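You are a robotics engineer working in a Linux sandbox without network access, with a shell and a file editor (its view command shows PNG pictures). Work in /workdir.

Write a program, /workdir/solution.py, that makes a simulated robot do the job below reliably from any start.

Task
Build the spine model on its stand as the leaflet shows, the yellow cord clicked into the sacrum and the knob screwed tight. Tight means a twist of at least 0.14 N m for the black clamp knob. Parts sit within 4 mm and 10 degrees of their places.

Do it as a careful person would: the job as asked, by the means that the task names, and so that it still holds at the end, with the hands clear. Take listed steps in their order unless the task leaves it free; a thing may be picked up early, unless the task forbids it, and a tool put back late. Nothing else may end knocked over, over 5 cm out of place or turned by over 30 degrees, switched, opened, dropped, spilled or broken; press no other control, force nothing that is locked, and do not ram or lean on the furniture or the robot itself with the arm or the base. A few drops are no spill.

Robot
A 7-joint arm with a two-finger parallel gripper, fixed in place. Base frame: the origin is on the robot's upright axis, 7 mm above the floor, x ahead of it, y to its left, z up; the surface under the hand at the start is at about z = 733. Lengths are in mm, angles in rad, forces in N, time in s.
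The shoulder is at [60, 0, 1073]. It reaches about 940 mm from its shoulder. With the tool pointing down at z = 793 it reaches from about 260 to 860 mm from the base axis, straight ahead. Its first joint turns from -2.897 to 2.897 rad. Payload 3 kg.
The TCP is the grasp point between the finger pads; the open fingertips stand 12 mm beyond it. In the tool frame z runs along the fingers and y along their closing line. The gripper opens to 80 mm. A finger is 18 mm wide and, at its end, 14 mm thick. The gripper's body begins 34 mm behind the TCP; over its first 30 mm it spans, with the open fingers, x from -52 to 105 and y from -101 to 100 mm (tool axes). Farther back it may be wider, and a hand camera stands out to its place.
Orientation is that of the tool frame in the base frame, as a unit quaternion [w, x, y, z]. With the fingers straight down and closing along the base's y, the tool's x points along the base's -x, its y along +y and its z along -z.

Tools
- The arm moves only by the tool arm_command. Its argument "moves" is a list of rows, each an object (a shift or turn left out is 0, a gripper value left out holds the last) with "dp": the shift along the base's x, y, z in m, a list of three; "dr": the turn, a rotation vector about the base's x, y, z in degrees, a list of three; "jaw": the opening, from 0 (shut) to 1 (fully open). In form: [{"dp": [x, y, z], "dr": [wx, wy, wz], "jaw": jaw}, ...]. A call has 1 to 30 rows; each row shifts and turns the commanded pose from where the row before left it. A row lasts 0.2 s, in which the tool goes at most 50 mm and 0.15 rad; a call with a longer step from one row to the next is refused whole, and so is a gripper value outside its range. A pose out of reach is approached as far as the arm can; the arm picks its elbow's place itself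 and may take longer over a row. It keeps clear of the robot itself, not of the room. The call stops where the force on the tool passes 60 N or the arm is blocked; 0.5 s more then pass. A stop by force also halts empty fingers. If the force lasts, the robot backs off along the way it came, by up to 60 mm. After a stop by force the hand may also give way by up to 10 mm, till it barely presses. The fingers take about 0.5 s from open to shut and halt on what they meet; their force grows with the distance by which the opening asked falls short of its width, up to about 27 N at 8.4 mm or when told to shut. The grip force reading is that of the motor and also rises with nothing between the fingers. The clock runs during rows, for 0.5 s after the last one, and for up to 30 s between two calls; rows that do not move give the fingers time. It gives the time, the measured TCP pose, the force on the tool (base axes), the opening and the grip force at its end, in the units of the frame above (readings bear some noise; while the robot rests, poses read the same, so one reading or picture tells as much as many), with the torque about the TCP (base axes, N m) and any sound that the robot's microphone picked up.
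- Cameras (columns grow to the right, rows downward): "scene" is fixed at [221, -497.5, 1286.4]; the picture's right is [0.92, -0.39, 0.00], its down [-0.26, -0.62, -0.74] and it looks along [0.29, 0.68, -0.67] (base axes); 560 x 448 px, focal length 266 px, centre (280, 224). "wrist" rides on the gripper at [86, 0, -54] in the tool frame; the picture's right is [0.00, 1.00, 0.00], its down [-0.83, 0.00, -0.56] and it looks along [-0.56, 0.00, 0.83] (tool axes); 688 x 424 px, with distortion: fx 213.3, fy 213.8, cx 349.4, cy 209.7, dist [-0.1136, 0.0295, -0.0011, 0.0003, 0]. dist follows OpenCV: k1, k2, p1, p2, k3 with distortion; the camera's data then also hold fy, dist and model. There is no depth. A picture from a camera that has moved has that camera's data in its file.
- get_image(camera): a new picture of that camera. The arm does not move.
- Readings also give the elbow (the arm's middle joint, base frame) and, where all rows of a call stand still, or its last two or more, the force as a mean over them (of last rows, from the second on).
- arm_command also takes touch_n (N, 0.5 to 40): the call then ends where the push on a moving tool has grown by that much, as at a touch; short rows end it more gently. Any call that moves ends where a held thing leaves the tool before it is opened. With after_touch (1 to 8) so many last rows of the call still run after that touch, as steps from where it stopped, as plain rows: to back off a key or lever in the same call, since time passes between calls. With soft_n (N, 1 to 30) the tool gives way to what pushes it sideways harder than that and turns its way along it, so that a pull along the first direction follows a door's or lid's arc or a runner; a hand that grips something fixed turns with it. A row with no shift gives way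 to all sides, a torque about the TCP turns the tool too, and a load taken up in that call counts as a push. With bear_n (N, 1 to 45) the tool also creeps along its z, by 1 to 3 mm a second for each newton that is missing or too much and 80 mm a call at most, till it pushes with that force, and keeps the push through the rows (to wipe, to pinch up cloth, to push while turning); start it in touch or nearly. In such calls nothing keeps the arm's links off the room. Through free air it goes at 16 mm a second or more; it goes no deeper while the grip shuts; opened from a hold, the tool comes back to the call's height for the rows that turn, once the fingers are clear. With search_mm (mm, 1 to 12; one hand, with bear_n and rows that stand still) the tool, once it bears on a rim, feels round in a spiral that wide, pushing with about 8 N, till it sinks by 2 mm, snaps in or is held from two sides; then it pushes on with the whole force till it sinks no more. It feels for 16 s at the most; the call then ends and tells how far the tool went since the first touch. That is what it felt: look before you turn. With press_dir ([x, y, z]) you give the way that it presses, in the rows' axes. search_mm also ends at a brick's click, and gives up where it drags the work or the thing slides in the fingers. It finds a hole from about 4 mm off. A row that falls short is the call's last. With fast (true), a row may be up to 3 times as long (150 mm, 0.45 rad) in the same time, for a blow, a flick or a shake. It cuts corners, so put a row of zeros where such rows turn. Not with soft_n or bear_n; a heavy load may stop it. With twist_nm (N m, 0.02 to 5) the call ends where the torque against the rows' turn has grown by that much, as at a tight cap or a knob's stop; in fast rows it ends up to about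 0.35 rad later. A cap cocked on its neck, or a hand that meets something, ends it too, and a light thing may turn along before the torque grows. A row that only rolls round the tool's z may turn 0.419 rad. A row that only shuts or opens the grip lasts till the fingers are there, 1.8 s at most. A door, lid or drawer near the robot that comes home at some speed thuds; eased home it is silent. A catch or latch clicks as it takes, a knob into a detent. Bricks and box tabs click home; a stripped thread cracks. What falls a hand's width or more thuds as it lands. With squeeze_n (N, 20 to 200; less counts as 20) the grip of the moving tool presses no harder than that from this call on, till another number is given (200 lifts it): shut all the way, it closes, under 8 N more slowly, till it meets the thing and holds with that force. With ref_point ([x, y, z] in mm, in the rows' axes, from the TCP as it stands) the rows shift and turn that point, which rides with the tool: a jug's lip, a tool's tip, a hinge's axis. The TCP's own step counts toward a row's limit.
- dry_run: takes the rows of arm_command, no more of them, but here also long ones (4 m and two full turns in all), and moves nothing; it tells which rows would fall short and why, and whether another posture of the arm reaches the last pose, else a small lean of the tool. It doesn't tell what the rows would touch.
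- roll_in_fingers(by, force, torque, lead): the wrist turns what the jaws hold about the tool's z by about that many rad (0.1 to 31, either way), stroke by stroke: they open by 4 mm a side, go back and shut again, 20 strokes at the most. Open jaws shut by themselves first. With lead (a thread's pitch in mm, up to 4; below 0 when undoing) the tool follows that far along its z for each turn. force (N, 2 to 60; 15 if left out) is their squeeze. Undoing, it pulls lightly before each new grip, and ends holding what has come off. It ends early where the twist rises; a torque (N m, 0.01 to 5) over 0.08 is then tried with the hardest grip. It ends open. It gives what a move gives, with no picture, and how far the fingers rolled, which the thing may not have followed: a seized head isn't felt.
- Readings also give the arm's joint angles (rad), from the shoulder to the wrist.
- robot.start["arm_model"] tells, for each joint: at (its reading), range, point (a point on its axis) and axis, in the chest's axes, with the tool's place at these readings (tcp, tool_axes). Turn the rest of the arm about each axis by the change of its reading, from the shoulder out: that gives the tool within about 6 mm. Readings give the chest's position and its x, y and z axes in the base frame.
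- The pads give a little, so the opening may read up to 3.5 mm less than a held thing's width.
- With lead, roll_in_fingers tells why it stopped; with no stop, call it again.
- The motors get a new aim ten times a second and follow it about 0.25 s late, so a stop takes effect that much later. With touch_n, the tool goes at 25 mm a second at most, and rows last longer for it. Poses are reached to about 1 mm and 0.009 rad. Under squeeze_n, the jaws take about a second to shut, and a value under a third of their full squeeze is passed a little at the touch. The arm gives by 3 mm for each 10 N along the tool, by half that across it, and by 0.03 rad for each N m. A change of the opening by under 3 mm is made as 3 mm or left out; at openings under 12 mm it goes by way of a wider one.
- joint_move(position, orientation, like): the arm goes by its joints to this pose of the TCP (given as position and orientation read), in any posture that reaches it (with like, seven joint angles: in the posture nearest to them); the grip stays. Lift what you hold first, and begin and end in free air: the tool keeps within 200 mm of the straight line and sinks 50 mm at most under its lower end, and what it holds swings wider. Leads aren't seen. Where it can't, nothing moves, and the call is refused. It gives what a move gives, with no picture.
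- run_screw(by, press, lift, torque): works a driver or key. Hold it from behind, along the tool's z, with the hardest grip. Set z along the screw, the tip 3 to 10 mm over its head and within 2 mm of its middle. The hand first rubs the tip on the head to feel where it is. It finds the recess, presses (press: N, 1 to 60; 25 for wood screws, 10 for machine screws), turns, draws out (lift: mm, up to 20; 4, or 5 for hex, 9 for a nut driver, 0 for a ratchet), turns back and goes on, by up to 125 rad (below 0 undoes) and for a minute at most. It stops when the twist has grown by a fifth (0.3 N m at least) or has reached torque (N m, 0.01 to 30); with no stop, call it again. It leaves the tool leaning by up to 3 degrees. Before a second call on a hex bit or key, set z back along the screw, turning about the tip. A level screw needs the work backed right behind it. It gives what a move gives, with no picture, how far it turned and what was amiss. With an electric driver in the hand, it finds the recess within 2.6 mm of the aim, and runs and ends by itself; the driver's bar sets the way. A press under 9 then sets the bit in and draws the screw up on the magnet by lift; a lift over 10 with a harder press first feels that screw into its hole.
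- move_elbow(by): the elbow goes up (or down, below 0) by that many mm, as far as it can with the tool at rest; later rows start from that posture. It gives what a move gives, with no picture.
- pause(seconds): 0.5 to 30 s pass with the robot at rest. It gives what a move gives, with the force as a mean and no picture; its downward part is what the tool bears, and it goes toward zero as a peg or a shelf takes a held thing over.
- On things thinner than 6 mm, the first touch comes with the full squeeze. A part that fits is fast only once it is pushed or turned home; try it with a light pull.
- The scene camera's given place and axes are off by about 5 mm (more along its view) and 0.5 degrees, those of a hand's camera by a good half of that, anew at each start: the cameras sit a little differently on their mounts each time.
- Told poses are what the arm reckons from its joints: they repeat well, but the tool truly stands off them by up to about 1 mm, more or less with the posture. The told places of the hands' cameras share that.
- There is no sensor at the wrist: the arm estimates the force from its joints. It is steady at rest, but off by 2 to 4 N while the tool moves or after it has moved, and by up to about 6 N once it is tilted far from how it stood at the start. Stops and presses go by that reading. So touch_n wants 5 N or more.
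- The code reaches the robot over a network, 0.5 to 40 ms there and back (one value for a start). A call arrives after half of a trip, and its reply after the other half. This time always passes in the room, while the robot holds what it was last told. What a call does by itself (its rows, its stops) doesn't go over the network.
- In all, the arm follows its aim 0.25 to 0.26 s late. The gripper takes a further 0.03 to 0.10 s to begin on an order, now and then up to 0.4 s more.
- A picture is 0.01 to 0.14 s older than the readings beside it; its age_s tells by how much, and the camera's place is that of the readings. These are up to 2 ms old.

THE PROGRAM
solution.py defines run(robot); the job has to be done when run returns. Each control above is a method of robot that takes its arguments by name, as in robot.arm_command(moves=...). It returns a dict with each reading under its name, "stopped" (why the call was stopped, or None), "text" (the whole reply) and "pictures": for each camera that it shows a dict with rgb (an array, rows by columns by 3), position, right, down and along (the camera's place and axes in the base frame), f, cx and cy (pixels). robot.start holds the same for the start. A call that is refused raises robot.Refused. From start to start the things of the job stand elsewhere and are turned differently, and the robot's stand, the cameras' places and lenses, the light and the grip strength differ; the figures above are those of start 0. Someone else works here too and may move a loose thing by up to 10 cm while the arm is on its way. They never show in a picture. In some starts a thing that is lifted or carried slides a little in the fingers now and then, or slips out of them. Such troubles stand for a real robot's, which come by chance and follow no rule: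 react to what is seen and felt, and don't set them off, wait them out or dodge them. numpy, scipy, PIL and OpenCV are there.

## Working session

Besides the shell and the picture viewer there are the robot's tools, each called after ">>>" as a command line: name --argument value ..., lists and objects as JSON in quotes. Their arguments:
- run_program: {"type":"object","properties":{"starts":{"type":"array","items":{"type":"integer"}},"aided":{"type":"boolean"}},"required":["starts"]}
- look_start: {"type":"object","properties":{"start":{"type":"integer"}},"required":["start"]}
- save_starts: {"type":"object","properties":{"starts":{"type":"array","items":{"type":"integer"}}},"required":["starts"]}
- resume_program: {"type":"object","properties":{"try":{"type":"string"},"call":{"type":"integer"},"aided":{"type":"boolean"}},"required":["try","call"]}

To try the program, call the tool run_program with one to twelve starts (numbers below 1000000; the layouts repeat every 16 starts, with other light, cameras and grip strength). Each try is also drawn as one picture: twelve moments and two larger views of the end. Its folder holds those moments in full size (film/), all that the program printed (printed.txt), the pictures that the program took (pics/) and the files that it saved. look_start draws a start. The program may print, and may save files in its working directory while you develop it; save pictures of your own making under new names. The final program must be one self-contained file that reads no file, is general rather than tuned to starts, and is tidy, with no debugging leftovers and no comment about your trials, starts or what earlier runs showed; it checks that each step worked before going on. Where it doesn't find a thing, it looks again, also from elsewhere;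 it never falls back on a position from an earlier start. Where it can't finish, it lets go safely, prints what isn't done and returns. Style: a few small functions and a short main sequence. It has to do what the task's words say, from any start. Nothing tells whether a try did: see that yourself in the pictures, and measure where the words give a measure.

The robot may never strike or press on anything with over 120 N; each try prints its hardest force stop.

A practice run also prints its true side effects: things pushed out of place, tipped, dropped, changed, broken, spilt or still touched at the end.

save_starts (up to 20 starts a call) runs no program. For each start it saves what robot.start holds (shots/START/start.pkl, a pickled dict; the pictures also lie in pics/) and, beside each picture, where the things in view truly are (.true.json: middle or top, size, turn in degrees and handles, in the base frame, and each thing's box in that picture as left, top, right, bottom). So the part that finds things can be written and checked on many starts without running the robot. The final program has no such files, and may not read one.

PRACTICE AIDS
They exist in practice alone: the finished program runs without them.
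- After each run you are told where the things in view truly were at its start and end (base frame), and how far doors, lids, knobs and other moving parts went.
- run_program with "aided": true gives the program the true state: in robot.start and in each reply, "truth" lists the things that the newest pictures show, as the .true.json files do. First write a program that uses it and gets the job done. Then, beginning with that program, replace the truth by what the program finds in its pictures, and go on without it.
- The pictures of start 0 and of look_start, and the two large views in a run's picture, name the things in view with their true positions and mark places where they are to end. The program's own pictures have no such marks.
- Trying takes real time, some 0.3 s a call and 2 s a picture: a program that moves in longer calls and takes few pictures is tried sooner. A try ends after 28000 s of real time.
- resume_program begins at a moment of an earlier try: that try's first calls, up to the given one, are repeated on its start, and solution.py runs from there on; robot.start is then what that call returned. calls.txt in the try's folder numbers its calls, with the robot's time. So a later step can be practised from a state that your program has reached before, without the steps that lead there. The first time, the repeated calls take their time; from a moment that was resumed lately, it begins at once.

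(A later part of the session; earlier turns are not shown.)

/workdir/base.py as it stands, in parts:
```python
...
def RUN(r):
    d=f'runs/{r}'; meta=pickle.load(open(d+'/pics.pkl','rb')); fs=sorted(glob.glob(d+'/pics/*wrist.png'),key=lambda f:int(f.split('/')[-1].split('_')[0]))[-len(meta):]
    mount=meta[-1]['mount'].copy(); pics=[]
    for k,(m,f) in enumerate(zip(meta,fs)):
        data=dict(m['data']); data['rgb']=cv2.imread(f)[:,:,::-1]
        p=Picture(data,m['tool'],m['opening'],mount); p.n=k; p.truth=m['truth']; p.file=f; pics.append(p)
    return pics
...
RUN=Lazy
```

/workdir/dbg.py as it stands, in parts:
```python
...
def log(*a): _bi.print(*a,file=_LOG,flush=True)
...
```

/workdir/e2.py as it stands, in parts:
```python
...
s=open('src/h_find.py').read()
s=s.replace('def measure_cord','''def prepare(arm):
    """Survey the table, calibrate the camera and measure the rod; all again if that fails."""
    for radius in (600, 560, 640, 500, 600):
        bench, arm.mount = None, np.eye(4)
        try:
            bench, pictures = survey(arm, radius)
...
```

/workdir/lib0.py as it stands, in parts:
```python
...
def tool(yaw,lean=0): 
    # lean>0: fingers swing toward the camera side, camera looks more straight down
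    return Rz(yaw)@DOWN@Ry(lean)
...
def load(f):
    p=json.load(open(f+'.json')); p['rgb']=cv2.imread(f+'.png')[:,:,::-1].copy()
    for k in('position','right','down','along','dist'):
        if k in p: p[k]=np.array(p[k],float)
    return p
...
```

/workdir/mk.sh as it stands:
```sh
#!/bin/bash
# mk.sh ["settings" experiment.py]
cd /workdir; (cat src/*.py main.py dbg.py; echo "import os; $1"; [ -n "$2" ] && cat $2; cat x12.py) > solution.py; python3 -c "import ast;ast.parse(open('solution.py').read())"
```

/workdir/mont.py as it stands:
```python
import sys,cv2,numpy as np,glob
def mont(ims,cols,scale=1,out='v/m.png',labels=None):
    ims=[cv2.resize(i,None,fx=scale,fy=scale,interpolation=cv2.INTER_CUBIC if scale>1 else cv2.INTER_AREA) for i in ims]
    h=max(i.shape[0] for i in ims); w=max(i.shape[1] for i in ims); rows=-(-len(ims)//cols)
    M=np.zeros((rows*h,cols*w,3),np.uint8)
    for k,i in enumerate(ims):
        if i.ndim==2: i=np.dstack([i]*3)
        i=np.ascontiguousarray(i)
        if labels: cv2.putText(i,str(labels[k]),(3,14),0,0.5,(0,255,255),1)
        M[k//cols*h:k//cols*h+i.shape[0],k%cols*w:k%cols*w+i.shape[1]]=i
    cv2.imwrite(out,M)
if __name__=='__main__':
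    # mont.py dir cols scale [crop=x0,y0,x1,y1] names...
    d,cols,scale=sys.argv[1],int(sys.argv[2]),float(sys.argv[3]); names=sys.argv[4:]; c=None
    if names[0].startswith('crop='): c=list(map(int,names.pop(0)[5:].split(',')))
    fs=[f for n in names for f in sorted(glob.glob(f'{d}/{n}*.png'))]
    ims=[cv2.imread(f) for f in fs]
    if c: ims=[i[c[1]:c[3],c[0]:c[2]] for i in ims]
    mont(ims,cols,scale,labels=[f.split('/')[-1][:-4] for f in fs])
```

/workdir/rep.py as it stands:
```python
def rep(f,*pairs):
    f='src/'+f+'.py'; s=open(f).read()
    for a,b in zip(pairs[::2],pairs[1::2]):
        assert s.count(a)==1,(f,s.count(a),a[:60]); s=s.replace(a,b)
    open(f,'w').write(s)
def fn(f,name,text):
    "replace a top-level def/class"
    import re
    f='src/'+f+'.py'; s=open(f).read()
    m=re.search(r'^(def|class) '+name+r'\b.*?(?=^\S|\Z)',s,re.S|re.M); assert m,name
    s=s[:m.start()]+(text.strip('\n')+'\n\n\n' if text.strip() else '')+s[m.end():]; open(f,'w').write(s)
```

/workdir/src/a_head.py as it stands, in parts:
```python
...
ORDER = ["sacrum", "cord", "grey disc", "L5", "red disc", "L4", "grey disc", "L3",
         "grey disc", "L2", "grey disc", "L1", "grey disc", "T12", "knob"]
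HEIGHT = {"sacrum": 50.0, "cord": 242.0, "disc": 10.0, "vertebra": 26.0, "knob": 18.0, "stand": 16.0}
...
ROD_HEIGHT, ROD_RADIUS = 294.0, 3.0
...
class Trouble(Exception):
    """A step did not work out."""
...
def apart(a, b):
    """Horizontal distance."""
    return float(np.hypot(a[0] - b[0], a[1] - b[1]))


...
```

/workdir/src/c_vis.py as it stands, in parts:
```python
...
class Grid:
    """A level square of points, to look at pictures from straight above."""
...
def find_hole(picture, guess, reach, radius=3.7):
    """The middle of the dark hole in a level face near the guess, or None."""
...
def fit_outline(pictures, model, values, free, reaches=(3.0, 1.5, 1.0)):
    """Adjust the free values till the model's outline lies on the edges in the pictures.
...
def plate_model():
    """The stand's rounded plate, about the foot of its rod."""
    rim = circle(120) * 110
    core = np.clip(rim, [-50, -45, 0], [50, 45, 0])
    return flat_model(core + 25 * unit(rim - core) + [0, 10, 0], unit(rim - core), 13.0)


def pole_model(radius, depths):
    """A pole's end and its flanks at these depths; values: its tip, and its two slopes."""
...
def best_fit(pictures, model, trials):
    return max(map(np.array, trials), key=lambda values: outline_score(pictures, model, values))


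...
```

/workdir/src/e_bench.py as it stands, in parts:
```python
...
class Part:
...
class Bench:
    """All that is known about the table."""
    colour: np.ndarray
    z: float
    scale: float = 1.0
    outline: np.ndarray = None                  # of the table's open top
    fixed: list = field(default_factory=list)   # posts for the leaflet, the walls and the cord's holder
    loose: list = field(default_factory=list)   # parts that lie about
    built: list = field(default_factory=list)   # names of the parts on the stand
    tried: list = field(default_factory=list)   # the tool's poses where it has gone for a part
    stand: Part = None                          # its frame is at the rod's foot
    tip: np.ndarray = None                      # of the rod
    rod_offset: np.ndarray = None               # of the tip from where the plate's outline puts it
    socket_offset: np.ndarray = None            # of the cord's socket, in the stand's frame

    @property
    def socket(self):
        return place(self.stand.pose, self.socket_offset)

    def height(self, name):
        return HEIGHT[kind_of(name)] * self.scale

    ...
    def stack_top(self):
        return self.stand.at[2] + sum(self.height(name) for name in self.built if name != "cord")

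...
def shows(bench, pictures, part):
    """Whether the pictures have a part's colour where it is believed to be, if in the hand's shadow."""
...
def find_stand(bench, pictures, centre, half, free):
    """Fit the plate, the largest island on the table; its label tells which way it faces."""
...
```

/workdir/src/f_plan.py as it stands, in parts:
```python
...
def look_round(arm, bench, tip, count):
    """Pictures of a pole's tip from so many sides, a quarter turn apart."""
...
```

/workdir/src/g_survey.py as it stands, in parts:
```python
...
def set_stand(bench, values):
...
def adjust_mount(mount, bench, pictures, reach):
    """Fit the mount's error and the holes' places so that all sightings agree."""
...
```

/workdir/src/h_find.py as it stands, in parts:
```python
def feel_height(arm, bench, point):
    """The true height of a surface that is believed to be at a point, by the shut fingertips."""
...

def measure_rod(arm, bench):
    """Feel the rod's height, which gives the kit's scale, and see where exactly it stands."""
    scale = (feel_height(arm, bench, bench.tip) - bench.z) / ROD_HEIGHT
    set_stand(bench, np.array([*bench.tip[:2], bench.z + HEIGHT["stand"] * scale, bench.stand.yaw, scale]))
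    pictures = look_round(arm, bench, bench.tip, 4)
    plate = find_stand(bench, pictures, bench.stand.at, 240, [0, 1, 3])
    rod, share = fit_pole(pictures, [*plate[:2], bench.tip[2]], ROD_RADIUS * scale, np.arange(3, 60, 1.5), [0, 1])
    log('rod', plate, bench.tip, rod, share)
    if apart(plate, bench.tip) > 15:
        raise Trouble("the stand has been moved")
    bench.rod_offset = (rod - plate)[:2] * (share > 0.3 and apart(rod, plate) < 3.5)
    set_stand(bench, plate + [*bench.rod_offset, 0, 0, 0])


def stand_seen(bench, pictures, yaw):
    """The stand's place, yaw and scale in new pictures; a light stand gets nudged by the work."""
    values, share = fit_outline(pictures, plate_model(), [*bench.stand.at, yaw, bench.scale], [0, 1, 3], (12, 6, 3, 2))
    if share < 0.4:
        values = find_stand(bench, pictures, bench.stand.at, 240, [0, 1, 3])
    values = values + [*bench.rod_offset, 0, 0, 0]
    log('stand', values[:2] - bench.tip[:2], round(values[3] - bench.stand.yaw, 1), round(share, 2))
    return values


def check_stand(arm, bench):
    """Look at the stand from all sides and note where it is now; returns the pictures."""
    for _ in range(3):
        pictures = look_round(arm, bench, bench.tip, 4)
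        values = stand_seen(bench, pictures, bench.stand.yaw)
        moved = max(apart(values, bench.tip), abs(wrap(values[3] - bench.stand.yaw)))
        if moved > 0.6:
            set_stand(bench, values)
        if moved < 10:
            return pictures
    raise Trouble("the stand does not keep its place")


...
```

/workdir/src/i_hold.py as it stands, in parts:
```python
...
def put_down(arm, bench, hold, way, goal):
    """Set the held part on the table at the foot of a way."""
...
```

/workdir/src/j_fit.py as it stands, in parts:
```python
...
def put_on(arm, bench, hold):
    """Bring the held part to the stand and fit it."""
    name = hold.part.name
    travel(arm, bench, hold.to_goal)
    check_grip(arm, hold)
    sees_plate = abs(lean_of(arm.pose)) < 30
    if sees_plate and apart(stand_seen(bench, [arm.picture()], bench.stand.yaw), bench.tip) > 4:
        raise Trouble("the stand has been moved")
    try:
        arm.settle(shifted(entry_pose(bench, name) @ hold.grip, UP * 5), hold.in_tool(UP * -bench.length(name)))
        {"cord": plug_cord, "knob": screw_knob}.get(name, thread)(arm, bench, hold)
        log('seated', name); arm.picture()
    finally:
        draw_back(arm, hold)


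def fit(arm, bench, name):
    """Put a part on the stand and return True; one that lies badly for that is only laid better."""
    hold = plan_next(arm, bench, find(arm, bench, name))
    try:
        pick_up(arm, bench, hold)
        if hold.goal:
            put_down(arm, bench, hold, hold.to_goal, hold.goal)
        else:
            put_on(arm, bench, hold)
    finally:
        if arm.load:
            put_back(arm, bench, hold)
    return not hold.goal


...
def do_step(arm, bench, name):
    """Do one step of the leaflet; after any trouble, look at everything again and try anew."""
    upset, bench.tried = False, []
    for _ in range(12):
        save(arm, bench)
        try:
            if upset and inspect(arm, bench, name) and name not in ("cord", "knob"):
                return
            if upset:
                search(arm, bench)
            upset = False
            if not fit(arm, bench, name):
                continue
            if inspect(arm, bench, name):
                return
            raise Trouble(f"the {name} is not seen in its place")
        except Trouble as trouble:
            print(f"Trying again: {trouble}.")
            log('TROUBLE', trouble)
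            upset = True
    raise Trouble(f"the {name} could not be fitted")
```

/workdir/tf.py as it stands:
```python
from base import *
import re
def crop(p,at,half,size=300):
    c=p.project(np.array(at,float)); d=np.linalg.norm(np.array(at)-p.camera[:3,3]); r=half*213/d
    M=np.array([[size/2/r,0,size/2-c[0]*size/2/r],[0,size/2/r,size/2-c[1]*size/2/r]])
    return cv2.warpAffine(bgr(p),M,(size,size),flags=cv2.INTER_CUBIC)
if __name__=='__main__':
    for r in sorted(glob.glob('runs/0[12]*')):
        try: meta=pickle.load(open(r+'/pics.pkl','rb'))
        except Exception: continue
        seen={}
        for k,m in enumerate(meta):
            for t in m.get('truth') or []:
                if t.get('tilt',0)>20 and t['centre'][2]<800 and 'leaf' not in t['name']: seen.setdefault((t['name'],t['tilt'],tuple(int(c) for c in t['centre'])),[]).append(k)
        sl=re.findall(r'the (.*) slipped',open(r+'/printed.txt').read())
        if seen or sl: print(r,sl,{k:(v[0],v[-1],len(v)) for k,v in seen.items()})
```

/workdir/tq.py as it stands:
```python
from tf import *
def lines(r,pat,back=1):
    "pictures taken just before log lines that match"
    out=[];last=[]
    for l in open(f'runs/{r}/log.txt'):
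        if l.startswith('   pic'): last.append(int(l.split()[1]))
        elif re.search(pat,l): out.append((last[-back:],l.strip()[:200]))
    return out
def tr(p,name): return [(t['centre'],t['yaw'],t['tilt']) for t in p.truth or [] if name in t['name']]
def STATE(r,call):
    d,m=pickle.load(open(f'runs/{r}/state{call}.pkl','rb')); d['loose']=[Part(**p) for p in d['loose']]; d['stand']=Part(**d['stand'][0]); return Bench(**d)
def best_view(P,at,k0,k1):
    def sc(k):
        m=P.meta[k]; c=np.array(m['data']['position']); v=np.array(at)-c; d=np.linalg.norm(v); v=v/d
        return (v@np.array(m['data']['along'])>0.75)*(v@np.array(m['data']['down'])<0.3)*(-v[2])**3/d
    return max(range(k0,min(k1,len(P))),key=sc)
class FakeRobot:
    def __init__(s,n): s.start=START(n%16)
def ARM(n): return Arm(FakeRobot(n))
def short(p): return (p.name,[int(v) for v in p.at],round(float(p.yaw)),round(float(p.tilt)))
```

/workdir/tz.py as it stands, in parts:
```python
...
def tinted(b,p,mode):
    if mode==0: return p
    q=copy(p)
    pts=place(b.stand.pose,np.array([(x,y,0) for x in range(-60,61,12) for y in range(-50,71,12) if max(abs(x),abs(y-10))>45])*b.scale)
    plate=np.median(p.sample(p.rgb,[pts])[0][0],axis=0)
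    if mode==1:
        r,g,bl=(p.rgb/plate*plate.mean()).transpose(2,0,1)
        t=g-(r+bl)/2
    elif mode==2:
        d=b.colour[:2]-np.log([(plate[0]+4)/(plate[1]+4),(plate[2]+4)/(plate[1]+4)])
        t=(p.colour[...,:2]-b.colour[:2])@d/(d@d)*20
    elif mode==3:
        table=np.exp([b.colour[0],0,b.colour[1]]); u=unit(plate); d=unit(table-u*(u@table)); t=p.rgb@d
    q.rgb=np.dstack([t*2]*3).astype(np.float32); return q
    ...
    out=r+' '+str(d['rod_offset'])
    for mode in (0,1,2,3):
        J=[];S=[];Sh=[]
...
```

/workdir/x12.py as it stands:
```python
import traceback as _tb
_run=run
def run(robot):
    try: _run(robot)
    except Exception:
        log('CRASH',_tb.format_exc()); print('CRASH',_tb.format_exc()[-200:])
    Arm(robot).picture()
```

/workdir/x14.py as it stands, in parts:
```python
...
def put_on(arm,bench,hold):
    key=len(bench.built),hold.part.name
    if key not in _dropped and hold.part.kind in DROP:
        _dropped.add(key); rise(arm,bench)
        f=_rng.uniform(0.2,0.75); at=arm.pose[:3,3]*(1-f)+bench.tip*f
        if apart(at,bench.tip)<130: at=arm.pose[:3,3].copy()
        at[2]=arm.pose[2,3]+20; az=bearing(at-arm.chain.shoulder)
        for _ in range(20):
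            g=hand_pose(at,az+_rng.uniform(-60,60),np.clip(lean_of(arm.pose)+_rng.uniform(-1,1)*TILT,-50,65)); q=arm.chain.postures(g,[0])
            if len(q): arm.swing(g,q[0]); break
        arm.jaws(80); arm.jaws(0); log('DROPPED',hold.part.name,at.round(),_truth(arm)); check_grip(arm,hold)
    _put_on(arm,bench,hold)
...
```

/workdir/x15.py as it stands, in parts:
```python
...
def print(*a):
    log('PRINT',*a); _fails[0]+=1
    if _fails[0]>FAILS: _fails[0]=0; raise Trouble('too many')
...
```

View /workdir/v/m.png

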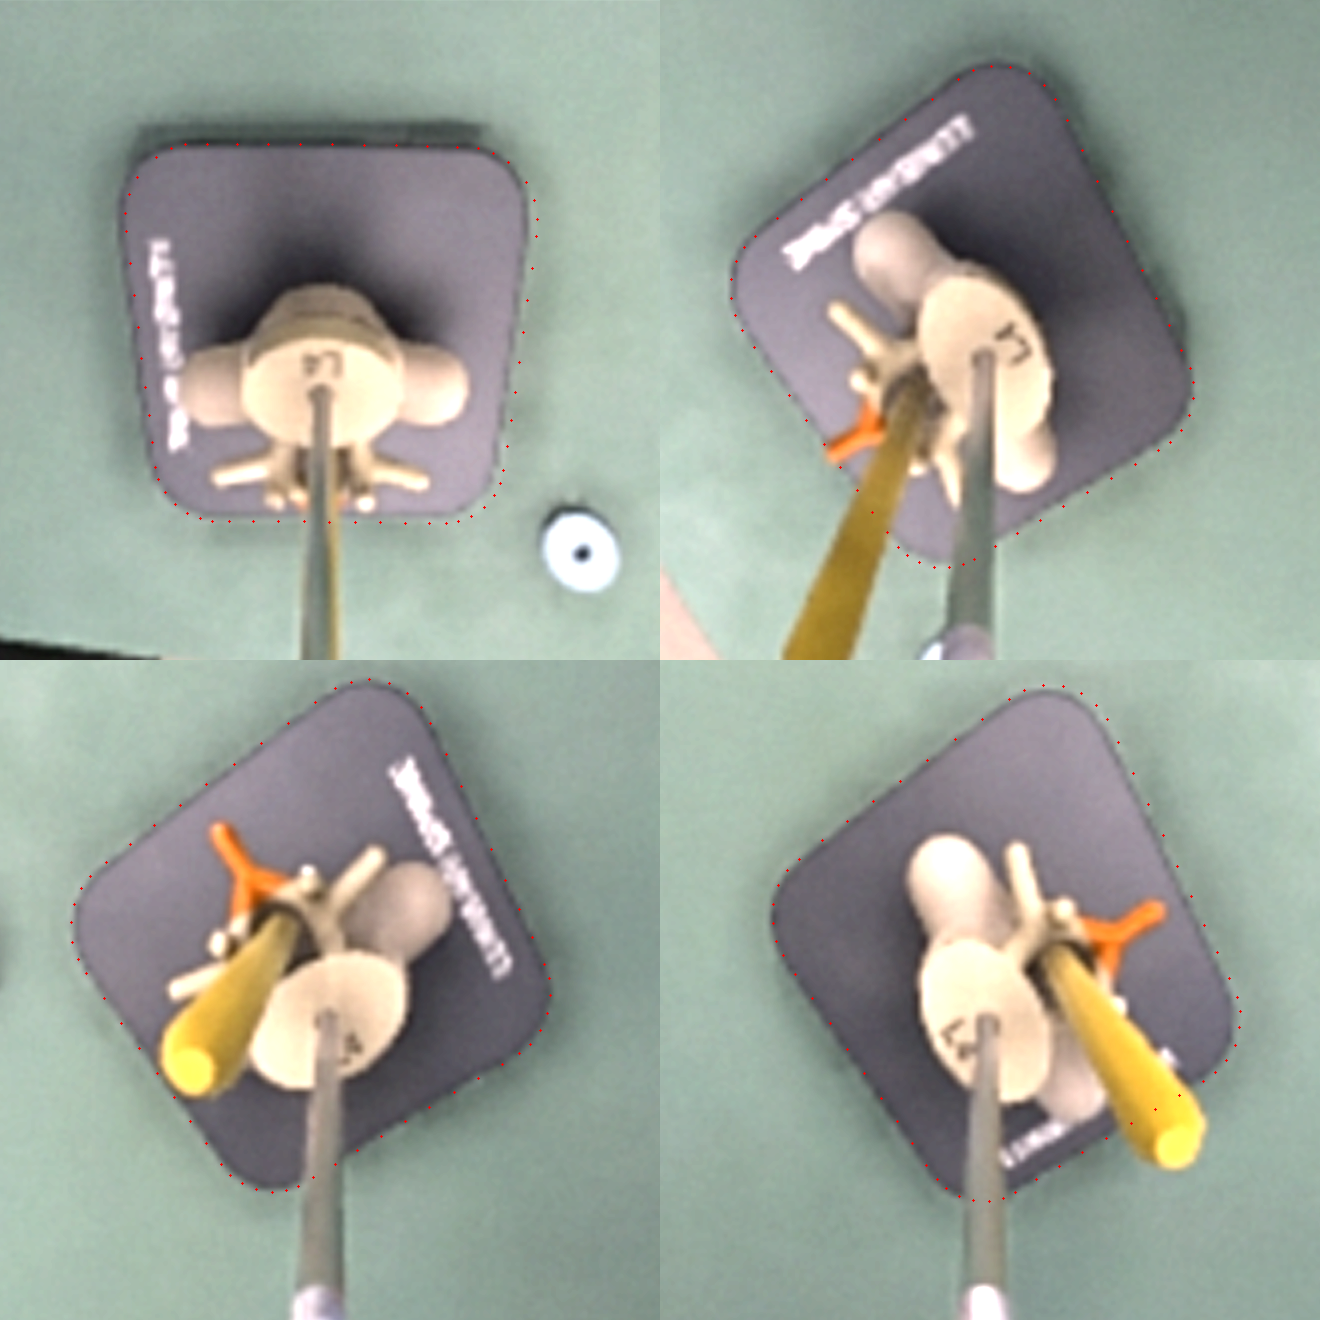

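```bash
cd /workdir && cat > tz3.py <<'E'
from tq import *
for r in sys.argv[1:]:
    P=RUN(r); calls=sorted(int(re.findall(r'state(\d+)',f)[0]) for f in glob.glob(f'runs/{r}/state*.pkl'))
    d,m=pickle.load(open(f'runs/{r}/state{calls[0]}.pkl','rb')); b=Bench(d['colour'],d['z'],d['scale']); s=d['stand'][0]; b.stand=Part('stand',s['at'],s['yaw']); b.tip=d['tip']
    groups=[];last=[];on=False;n=0
    for l in open(f'runs/{r}/log.txt'):
        if l.startswith('inspect'): last=[];on=True
        elif l.startswith('STEP'): n=int(l.split()[1])
        elif l.startswith('   pic'): last.append(int(l.split()[1]))
        elif l.startswith('stand') and on: groups.append((n,last[:]));on=False
    out=r; prev=b.tip
    for n,g in groups:
        pics=[P[k] for k in g]; b.built=ORDER[:n+1]
        j,sh=fit_outline(pics,plate_model(),[*b.stand.at,b.stand.yaw,b.scale],[0,1,3],(12,6,3,2)); b.stand=Part('stand',j[:3],j[3])
        vis=b.tip[2]-b.stack_top()
        guess=[*(j[:2]+d['rod_offset']),b.tip[2]]
        model=pole_model(ROD_RADIUS*b.scale,np.linspace(3,min(vis-1,60),30))
        v=best_fit(pics,model,([*at,0,0] for at in Grid(guess,3.2,0.8).points.reshape(-1,3)))
        rod,share=fit_outline(pics,model,v,[0,1],(1.5,1.0,0.8))
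        out+=' |%d %.1f,%.1f s%d m%.1f'%(n,*(rod[:2]-guess[:2]),share*10,apart(rod,prev)); prev=rod
    print(out,flush=True)
E
time python3 tz3.py 028_start0 028_start13 024_start13 024_start1 024_start10 024_start12 024_start3 024_start4 024_start7 024_start8 024_start9 024_start15
```

```text
028_start0 |0 1.0,-0.3 s6 m0.2 |0 0.1,-0.1 s7 m0.6 |1 0.3,-0.2 s7 m0.0 |1 0.7,-0.5 s6 m0.0 |2 -0.4,0.1 s6 m0.5 |3 1.1,-0.9 s7 m0.3 |3 0.9,-0.6 s6 m1.0 |3 0.8,-0.1 s6 m0.4 |3 0.9,-0.4 s7 m0.1 |3 -0.1,-0.0 s7 m0.2 |3 0.9,-0.5 s7 m0.8
028_start13 |0 -0.3,0.2 s7 m0.3 |0 -0.2,0.2 s7 m0.2 |1 -0.1,0.0 s7 m0.2 |1 -0.4,-0.0 s7 m8.8 |2 -0.3,0.1 s8 m0.2 |3 -0.2,0.1 s7 m0.4
024_start13 |0 -0.4,0.2 s7 m0.1 |1 -0.2,0.2 s8 m0.1 |2 -0.3,0.1 s7 m0.2 |3 -0.2,0.2 s7 m0.2 |4 -0.3,0.0 s7 m0.2 |5 -0.1,0.1 s7 m0.2 |6 -0.2,0.1 s7 m0.2 |7 -0.4,-0.2 s7 m0.3 |8 -0.1,0.0 s6 m0.2 |9 -0.2,-0.2 s7 m0.2 |10 -0.3,-0.1 s6 m0.1 |11 -0.5,0.1 s6 m0.3 |12 -0.4,0.1 s7 m0.1 |13 -0.1,-0.1 s7 m0.1 |14 -2.6,-1.7 s0 m2.7
024_start1 |0 -0.1,-0.0 s6 m0.1 |1 0.1,-0.1 s6 m0.3 |2 -0.1,-0.4 s5 m0.1 |3 0.1,-0.1 s5 m0.2 |4 -0.4,-0.1 s6 m0.4 |5 -0.4,-0.1 s5 m0.2 |6 -0.2,-0.4 s5 m0.3 |7 0.1,-0.2 s6 m0.1 |8 -0.3,-0.2 s6 m0.3
024_start10 |0 -0.1,0.1 s7 m1.1 |1 -0.2,-0.1 s7 m0.1 |2 -0.2,0.1 s7 m3.3
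024_start12 |0 0.3,-0.2 s5 m0.3 |1 -0.0,-0.1 s5 m0.3
024_start3 |0 0.2,0.2 s6 m1.7 |1 0.2,0.0 s5 m0.4 |2 -0.3,0.3 s6 m0.3
024_start4 |0 0.2,-0.1 s5 m1.4 |1 0.1,-0.4 s5 m0.3 |2 0.1,-0.1 s4 m1.4
024_start7 |0 -0.1,0.1 s6 m0.1 |1 0.2,0.4 s5 m0.4 |2 0.1,0.0 s5 m0.3 |3 -0.1,0.1 s5 m0.3 |4 -0.0,-0.1 s5 m0.3 |5 0.1,-0.2 s5 m0.1 |6 0.3,-0.3 s5 m0.3 |7 0.2,-0.1 s4 m0.1 |8 0.3,-0.2 s5 m0.2 |9 0.2,0.0 s6 m0.1 |10 0.1,-0.0 s4 m0.2 |11 0.2,0.2 s5 m0.3 |12 0.1,-0.2 s4 m0.5 |13 0.1,-0.3 s5 m0.2 |14 -3.2,-3.2 s0 m4.0
024_start8 |0 0.2,0.2 s7 m0.3 |1 0.3,0.2 s6 m0.2 |2 0.3,0.3 s6 m0.1 |3 0.6,-0.1 s6 m0.6 |4 0.8,0.3 s5 m0.4 |5 0.3,0.3 s6 m0.2 |6 0.3,0.4 s6 m0.1 |7 0.3,0.2 s7 m0.3 |8 0.1,0.3 s5 m0.1 |9 0.4,0.4 s5 m0.2 |10 0.6,0.2 s4 m0.1 |11 0.2,-0.6 s5 m0.9 |12 0.7,-0.1 s4 m0.7 |13 0.2,-0.6 s6 m0.6
024_start9 |0 -0.1,-0.0 s5 m1.6 |1 -0.0,0.2 s5 m0.1 |2 -0.0,0.0 s5 m2.3
024_start15 |0 0.3,0.3 s4 m0.4 |1 0.0,-0.2 s6 m0.3 |2 0.3,-0.1 s6 m0.1 |3 0.0,0.0 s6 m0.3 |4 0.6,-0.0 s5 m0.3 |5 0.2,-0.3 s8 m0.5 |6 0.3,-0.1 s6 m0.4 |7 0.3,-0.3 s6 m0.2 |8 0.3,-0.2 s6 m0.1 |9 0.5,-0.1 s6 m0.2 |10 0.5,-0.1 s5 m0.1 |11 0.2,-0.2 s5 m0.1 |12 0.1,-0.5 s4 m0.3 |13 0.7,-0.8 s5 m0.7
real	0m24.480s
user	0m24.499s
sys	0m0.131s
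```

```bash
cd /workdir && python3 - <<'E'
s=open('tz.py').read()
a=s.index("    pts=place"); b=s.index("for r in sys.argv")
s=s[:a]+'''    if mode==1: q.rgb=cv2.GaussianBlur(p.rgb,(0,0),1.0)*1.5
    if mode==2: q.rgb=p.rgb+2*cv2.GaussianBlur(p.rgb-p.grey[...,None],(0,0),0.7)
    if mode==3: q.rgb=p.rgb+1.5*(p.rgb-p.grey[...,None])
    return q
'''+s[b:]
open('tz.py','w').write(s)
E
python3 tz.py 028_start0 027_start0 026_start0 028_start5 024_start13 024_start12 024_start4 024_start8 024_start1 2>/dev/null
```

```text
028_start0 [-1.7   0.18] | m0 sh 0.52 single 3.0/1.4 joint 0.94/0.81 | m1 sh 0.49 single 3.3/1.4 joint 1.17/0.98 | m2 sh 0.53 single 2.3/1.7 joint 0.66/0.65 | m3 sh 0.53 single 2.3/1.7 joint 0.65/0.62
027_start0 [-1.49 -0.09] | m0 sh 0.52 single 2.5/0.7 joint 0.88/0.16 | m1 sh 0.51 single 2.6/0.7 joint 0.93/0.17 | m2 sh 0.52 single 2.5/0.9 joint 0.82/0.24 | m3 sh 0.53 single 2.6/0.8 joint 0.82/0.21
026_start0 [-0.84 -0.13] | m0 sh 0.49 single 3.6/1.3 joint 0.80/0.52 | m1 sh 0.47 single 7.0/2.3 joint 0.90/0.51 | m2 sh 0.49 single 3.2/1.4 joint 0.97/0.72 | m3 sh 0.49 single 3.2/1.4 joint 0.96/0.71
028_start5 [0.5  0.12] | m0 sh 0.76 single 0.9/0.5 joint 0.26/0.11 | m1 sh 0.75 single 1.0/0.6 joint 0.27/0.12 | m2 sh 0.78 single 1.0/0.5 joint 0.26/0.17 | m3 sh 0.78 single 1.0/0.4 joint 0.26/0.15
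024_start13 [0.56 0.26] | m0 sh 0.83 single 1.1/0.4 joint 0.19/0.14 | m1 sh 0.85 single 0.9/0.4 joint 0.18/0.21 | m2 sh 0.84 single 1.1/0.4 joint 0.21/0.14 | m3 sh 0.84 single 1.1/0.4 joint 0.21/0.17
024_start12 [ 0.06 -0.15] | m0 sh 0.66 single 1.9/0.2 joint 0.65/0.06 | m1 sh 0.63 single 2.3/0.4 joint 0.81/0.19 | m2 sh 0.65 single 1.9/0.2 joint 0.63/0.09 | m3 sh 0.66 single 2.0/0.2 joint 0.70/0.10
024_start4 [0.73 0.44] | m0 sh 0.69 single 3.4/0.9 joint 0.65/0.14 | m1 sh 0.71 single 3.8/0.5 joint 0.66/0.05 | m2 sh 0.68 single 1.5/0.5 joint 0.68/0.20 | m3 sh 0.68 single 1.5/0.5 joint 0.64/0.24
024_start8 [ 0.13 -0.82] | m0 sh 0.73 single 1.2/0.6 joint 0.20/0.13 | m1 sh 0.73 single 1.0/0.8 joint 0.20/0.19 | m2 sh 0.72 single 1.3/0.6 joint 0.24/0.09 | m3 sh 0.72 single 1.3/0.6 joint 0.25/0.09
024_start1 [ 0.12 -0.58] | m0 sh 0.78 single 1.3/0.4 joint 0.15/0.06 | m1 sh 0.75 single 1.4/0.4 joint 0.14/0.06 | m2 sh 0.79 single 1.2/0.3 joint 0.17/0.07 | m3 sh 0.79 single 1.2/0.3 joint 0.16/0.07
```

```bash
cd /workdir && sed -i 's/,\[0,1,3\],(12/,[0,1,3,4],(12/; s/for mode in (0,1,2,3)/for mode in (0,2)/; s/    print(out,flush=True)/    print(out,J[:,4].mean()\/b.scale,flush=True)/' tz.py && python3 tz.py 028_start0 027_start0 026_start0 028_start5 024_start13 024_start12 024_start4 024_start8 024_start1 2>/dev/null
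```

```text
028_start0 [-1.7   0.18] | m0 sh 0.54 single 4.6/1.5 joint 1.14/0.84 | m2 sh 0.54 single 2.5/1.7 joint 0.69/0.60 0.9973119098657718
027_start0 [-1.49 -0.09] | m0 sh 0.58 single 3.1/1.4 joint 1.02/0.23 | m2 sh 0.57 single 2.8/0.8 joint 1.03/0.22 0.9921822299303461
026_start0 [-0.84 -0.13] | m0 sh 0.54 single 4.5/1.1 joint 0.59/0.36 | m2 sh 0.55 single 3.2/1.2 joint 0.55/0.46 0.990160242830748
028_start5 [0.5  0.12] | m0 sh 0.84 single 1.0/0.4 joint 0.28/0.04 | m2 sh 0.89 single 1.1/0.4 joint 0.25/0.05 0.9920618300031997
024_start13 [0.56 0.26] | m0 sh 0.92 single 0.6/0.3 joint 0.14/0.09 | m2 sh 0.93 single 0.6/0.3 joint 0.11/0.09 0.9921951880587971
024_start12 [ 0.06 -0.15] | m0 sh 0.66 single 2.1/0.3 joint 0.80/0.11 | m2 sh 0.66 single 2.1/0.3 joint 0.81/0.10 0.997991934785555
024_start4 [0.73 0.44] | m0 sh 0.85 single 3.7/0.4 joint 0.70/0.11 | m2 sh 0.88 single 1.3/0.2 joint 0.69/0.10 0.9894003974435001
024_start8 [ 0.13 -0.82] | m0 sh 0.84 single 0.8/0.4 joint 0.17/0.07 | m2 sh 0.85 single 0.9/0.4 joint 0.16/0.07 0.9911087778890697
024_start1 [ 0.12 -0.58] | m0 sh 0.81 single 1.4/0.6 joint 0.15/0.06 | m2 sh 0.81 single 1.4/0.4 joint 0.14/0.07 0.9969112623264987
```

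```bash
cd /workdir && cat > tz4.py <<'E'
from tq import *
def log(*a): pass
import base; base.log=log
for r in sys.argv[1:]:
    P=RUN(r); calls=sorted(int(re.findall(r'state(\d+)',f)[0]) for f in glob.glob(f'runs/{r}/state*.pkl'))
    d,m=pickle.load(open(f'runs/{r}/state{calls[0]}.pkl','rb')); b=Bench(d['colour'],d['z'],d['scale']); s=d['stand'][0]; b.stand=Part('stand',s['at'],s['yaw']); b.tip=d['tip']
    b.loose=[Part(p['name'],p['at'],p['yaw']) for p in d['loose']]
    L=lines(r,'^rod',60)[0]; n=L[0][-1]; nd=lines(r,'^disc',1)[0][0][0]
    plate=np.array(re.findall(r'[-\d.]+',L[1])[:5],float)
    pics=[P[k] for k in range(n+1)]; rodp=pics[nd+1:]; close=pics[nd-4:nd+1]
    disc=min(b.loose,key=lambda p:apart(p.at,close[-1].tool[:3,3]))
    out=r
    for mode in (0,1):
        if mode:
            for reach in (5,2.5): adjust_mount(P.mount,b,pics,reach)
        f=lambda ps: fit_outline(ps,plate_model(),plate,[0,1,3],(12,6,3,2))
        j,sh=f(rodp); S=np.array([f([p])[0]-j for p in rodp])
        holes=[find_hole(p,disc.at,2,3.7*b.scale) for p in close]
        model=pole_model(ROD_RADIUS*b.scale,np.linspace(3,60,30))
        v=best_fit(rodp,model,([*at,0,0] for at in Grid([*j[:2],b.tip[2]],3.2,0.8).points.reshape(-1,3)))
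        rod,share=fit_outline(rodp,model,v,[0,1],(1.5,1.0,0.8))
        out+='\n  %s %s sh %.2f single %.1f holes %s rod %s %.2f'%(P.mount[:3,3],Rotation.from_matrix(P.mount[:3,:3]).as_rotvec(degrees=True),sh,np.hypot(*S[:,:2].T).max(),np.array([apart(h,disc.at) for h in holes if h is not None]),rod[:2]-j[:2],share)
    print(out,flush=True)
E
python3 tz4.py 028_start0 028_start5 024_start13 024_start12 024_start4 024_start8 024_start1 024_start3 024_start6 024_start7 024_start15
```

```text
028_start0
  [ 1.81  1.48 -1.41] [-0.14  0.23 -0.42] sh 0.50 single 3.0 holes [0.73 0.23 1.24 0.43 0.08] rod [-1.72  0.15] 0.72
  [ 2.97  1.86 -1.58] [-0.17  0.33 -0.55] sh 0.76 single 0.9 holes [1.46 0.76 1.78 2.05 2.65] rod [0.72 0.65] 0.49
028_start5
  [ 0.7  -1.09 -1.68] [-0.01 -0.19  0.32] sh 0.75 single 0.6 holes [0.55 0.33 0.15 0.29 0.33] rod [0.51 0.16] 0.59
  [ 0.68 -1.01 -2.13] [-0.04 -0.13  0.25] sh 0.79 single 0.5 holes [0.37 0.11 0.32 0.3  0.24] rod [0.62 0.05] 0.57
024_start13
  [1.47 0.39 0.65] [-0.39 -0.19  0.5 ] sh 0.88 single 0.6 holes [0.62 0.57 0.11 0.45 0.41] rod [0.55 0.3 ] 0.77
  [1.66 0.55 0.33] [-0.35 -0.2   0.47] sh 0.92 single 0.4 holes [0.39 0.51 0.39 0.25 0.31] rod [0.59 0.41] 0.63
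024_start12
  [-2.38  1.64  2.84] [ 0.37 -0.07 -0.23] sh 0.69 single 4.6 holes [1.22 0.29 0.61] rod [1.18 0.33] 0.63
  [-1.81  0.1   2.19] [ 0.01 -0.08 -0.26] sh 0.74 single 5.5 holes [0.66 0.31 0.2 ] rod [0.81 0.35] 0.54
024_start4
  [ 0.26 -0.93  2.02] [-0.25 -0.37  0.09] sh 0.80 single 0.9 holes [1.15 0.88 0.69 1.37 0.67] rod [0.71 0.42] 0.55
  [ 0.54 -0.9   1.7 ] [-0.22 -0.31  0.02] sh 0.86 single 0.4 holes [0.66 0.27 0.81 1.04 0.67] rod [1.18 0.68] 0.45
024_start8
  [-0.93 -0.53  3.55] [-0.25 -0.2   0.13] sh 0.65 single 1.3 holes [0.44 0.11 0.64 0.48 0.48] rod [ 0.08 -0.88] 0.63
  [-0.57 -0.53  2.68] [-0.29 -0.11  0.06] sh 0.81 single 0.4 holes [0.87 0.31 1.03 1.06 0.92] rod [ 0.71 -1.34] 0.49
024_start1
  [3.16 1.68 0.92] [-0.   -0.21 -0.48] sh 0.72 single 1.1 holes [0.35 0.64 0.27 0.84 0.4 ] rod [ 0.08 -0.4 ] 0.61
  [3.33 2.16 1.16] [ 0.04 -0.13 -0.53] sh 0.79 single 0.8 holes [0.9  0.07 0.52 1.24 0.72] rod [ 0.05 -1.29] 0.46
024_start3
  [-0.63  3.21 -0.61] [0.1  0.34 0.29] sh 0.82 single 1.4 holes [0.66 0.61 0.36 0.14 0.43] rod [-0.65  0.13] 0.64
  [-0.43  3.1  -0.79] [0.05 0.25 0.28] sh 0.88 single 1.0 holes [0.62 0.88 0.69 1.36 1.09] rod [-0.5   0.09] 0.63
024_start6
  [-0.47  0.86  9.05] [ 0.13  0.12 -0.12] sh 0.70 single 1.4 holes [0.06 0.39 0.54 0.9  0.45] rod [-0.54 -1.04] 0.52
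  [0.05 1.33 9.48] [ 0.13  0.2  -0.2 ] sh 0.92 single 0.6 holes [1.04 0.45 0.44 2.06 1.84] rod [-1.22 -1.9 ] 0.47
024_start7
  [ 0.92 -2.11 -3.32] [ 0.11 -0.07 -0.06] sh 0.83 single 1.6 holes [0.58 0.67 0.47 0.48 0.8 ] rod [ 0.66 -0.15] 0.51
  [ 0.92 -1.64 -3.56] [ 0.14 -0.03 -0.09] sh 0.84 single 1.5 holes [0.39 0.75 0.61 0.71 0.32] rod [ 0.09 -0.19] 0.43
024_start15
  [0.36 0.71 1.2 ] [-0.09 -0.2   0.2 ] sh 0.80 single 1.3 holes [0.24 0.77 1.   0.16 0.64] rod [-0.14 -0.1 ] 0.55
  [0.87 0.42 1.27] [-0.09 -0.1   0.12] sh 0.88 single 0.5 holes [1.16 0.97 1.2  0.83 1.32] rod [ 1.   -1.57] 0.49
```

```bash
cd /workdir && cp -r src src_v5 && python3 - <<'E'
from rep import *
rep('e_bench','''    rod_offset: np.ndarray = None               # of the tip from where the plate's outline puts it
''','')
fn('h_find','measure_rod','''
def measure_rod(arm, bench):
    """Feel the rod's height, which gives the kit's scale, and see where exactly it stands."""
    felt_at = bench.tip
    scale = (feel_height(arm, bench, felt_at) - bench.z) / ROD_HEIGHT
    set_stand(bench, np.array([*felt_at[:2], bench.z + HEIGHT["stand"] * scale, bench.stand.yaw, scale]))
    check_stand(arm, bench)
    if apart(felt_at, bench.tip) > 15:
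        raise Trouble("the stand has been moved")
''')
fn('h_find','stand_seen','''
def stand_seen(bench, pictures, yaw):
    """The stand's place, yaw and scale by its plate; a light stand gets nudged by the work."""
    values, share = fit_outline(pictures, plate_model(), [*bench.stand.at, yaw, bench.scale], [0, 1, 3], (12, 6, 3, 2))
    if share < 0.4:
        values = find_stand(bench, pictures, bench.stand.at, 240, [0, 1, 3])
    log('stand', values[:2] - bench.tip[:2], round(values[3] - bench.stand.yaw, 1), round(share, 2))
    return values


def rod_seen(bench, pictures, plate):
    """The same values with the exact place of the rod, where that shows."""
    bare = np.clip(bench.tip[2] - bench.stack_top() - bench.height("vertebra") - 1, 9, 60)
    model = pole_model(ROD_RADIUS * bench.scale, np.linspace(3, bare, 30))
    tips = Grid([*plate[:2], bench.tip[2]], 4, 0.8).points.reshape(-1, 3)
    rod, share = fit_outline(pictures, model, best_fit(pictures, model, ([*tip, 0, 0] for tip in tips)),
                             [0, 1], (1.5, 1.0, 0.8))
    log('rod', rod[:2] - plate[:2], rod[:2] - bench.tip[:2], round(share, 2))
    return np.append(rod[:2], plate[2:]) if share > 0.3 else plate
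''')
fn('h_find','check_stand','''
def check_stand(arm, bench):
    """Look at the stand from all sides and note where it is now; returns the pictures."""
    for _ in range(3):
        before, pictures = bench.tip, look_round(arm, bench, bench.tip, 4)
        set_stand(bench, rod_seen(bench, pictures, stand_seen(bench, pictures, bench.stand.yaw)))
        if apart(before, bench.tip) < 10:
            return pictures
    raise Trouble("the stand does not keep its place")
''')
rep('j_fit','bench.stand.yaw), bench.tip) > 4:','bench.stand.yaw), bench.tip) > 7:',
'''            put_down(arm, bench, hold, hold.to_goal, hold.goal)
''','''            put_down(arm, bench, hold, hold.to_goal, hold.goal)
            bench.tried.pop()
''','for _ in range(12):\n        save','for _ in range(20):\n        save')
rep('e_bench',"# the tool's poses where it has gone for a part","# the tool's poses where it has gone for a part in vain")
E
./mk.sh; cat ty.py; cat lg.sh
```

```text
from tp import *
def table(r,every=True):
    meta=pickle.load(open(f'runs/{r}/pics.pkl','rb')); last=None; known={}
    for k,m in enumerate(meta):
        T=m['truth'] or []; st=[t for t in T if t['name']=='model stand']
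        if not st: continue
        st=st[0]
        for t in T:
            n=short(t['name'])
            if n and n not in('stand','cord') and apart(t['centre'],st['centre'])<30 and t['foot_top_z'][0]<st['foot_top_z'][1]-5:
                known[np.abs((t['foot_top_z'][0]-st['foot_top_z'][0])/(st['size'][2]/294)-np.cumsum([16,50]+[10,26]*6)).argmin()]=n[:2]+':%d'%wrap(t['yaw']-st['yaw'],180 if 'disc' in n else 360)+('t%d'%t['tilt'] if t['tilt'] else '')
        s=' '.join(known[i] for i in sorted(known))
        if s!=last and every: print(k,s)
        last=s
    if not every: print(r,last)
if __name__=='__main__':
    for r in sys.argv[1:]: table(r,len(sys.argv)==2)
#!/bin/bash
# lg.sh run [regex]
grep -v '^   ' runs/$1/log.txt | grep -E "${2:-.}" | sed -E 's/Part\(name=//g; s/np.float64//g; s/at=array//g; s/array//g; s/([0-9]\.[0-9]{2})[0-9]+/\1/g; s/ +/ /g; s/[()]//g'
```

```bash
cd /workdir && python3 - <<'E'
from rep import *
rep('h_find','''    check_stand(arm, bench)
    if apart(felt_at''','''    pictures = look_round(arm, bench, bench.tip, 4)
    set_stand(bench, rod_seen(bench, pictures, find_stand(bench, pictures, bench.stand.at, 240, [0, 1, 3])))
    if apart(felt_at''')
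E
./mk.sh; python3 - <<'E'
from tq import *
r='028_start0'; P=RUN(r)
d,m=pickle.load(open(f'runs/{r}/state478.pkl','rb')); d.pop('rod_offset'); d['loose']=[Part(**p) for p in d['loose']]; d['stand']=Part(**d['stand'][0]); b=Bench(**d)
pics=P[121:125]
set_stand(b,rod_seen(b,pics,stand_seen(b,pics,b.stand.yaw))); print(b.stand,b.tip)
set_stand(b,rod_seen(b,pics,find_stand(b, pics, b.stand.at, 240, [0, 1, 3]))); print(b.stand,b.tip)
E
sed -i "s/d\['stand'\]=Part(\*\*d\['stand'\]\[0\]); return Bench/d['stand']=Part(**d['stand'][0]); d.pop('rod_offset',0); return Bench/" tq.py; df -h . | tail -1; du -sh runs
```

```text
stand [0.12 0.99] 0.9 0.55
rod [-0.63 -0.68] [-0.51  0.32] 0.74
Part(name='stand', at=array([485.75, -70.89, 750.68]), yaw=np.float64(114.35050591474413), tilt=0.0) [ 485.75  -70.89 1031.3 ]
rod [-0.62 -0.68] [-0. -0.] 0.74
Part(name='stand', at=array([485.75, -70.9 , 750.68]), yaw=np.float64(114.34531584094482), tilt=0.0) [ 485.75  -70.9  1031.3 ]
/dev/vda        252G  5.1G   77G   7% /
3.6G	runs
```

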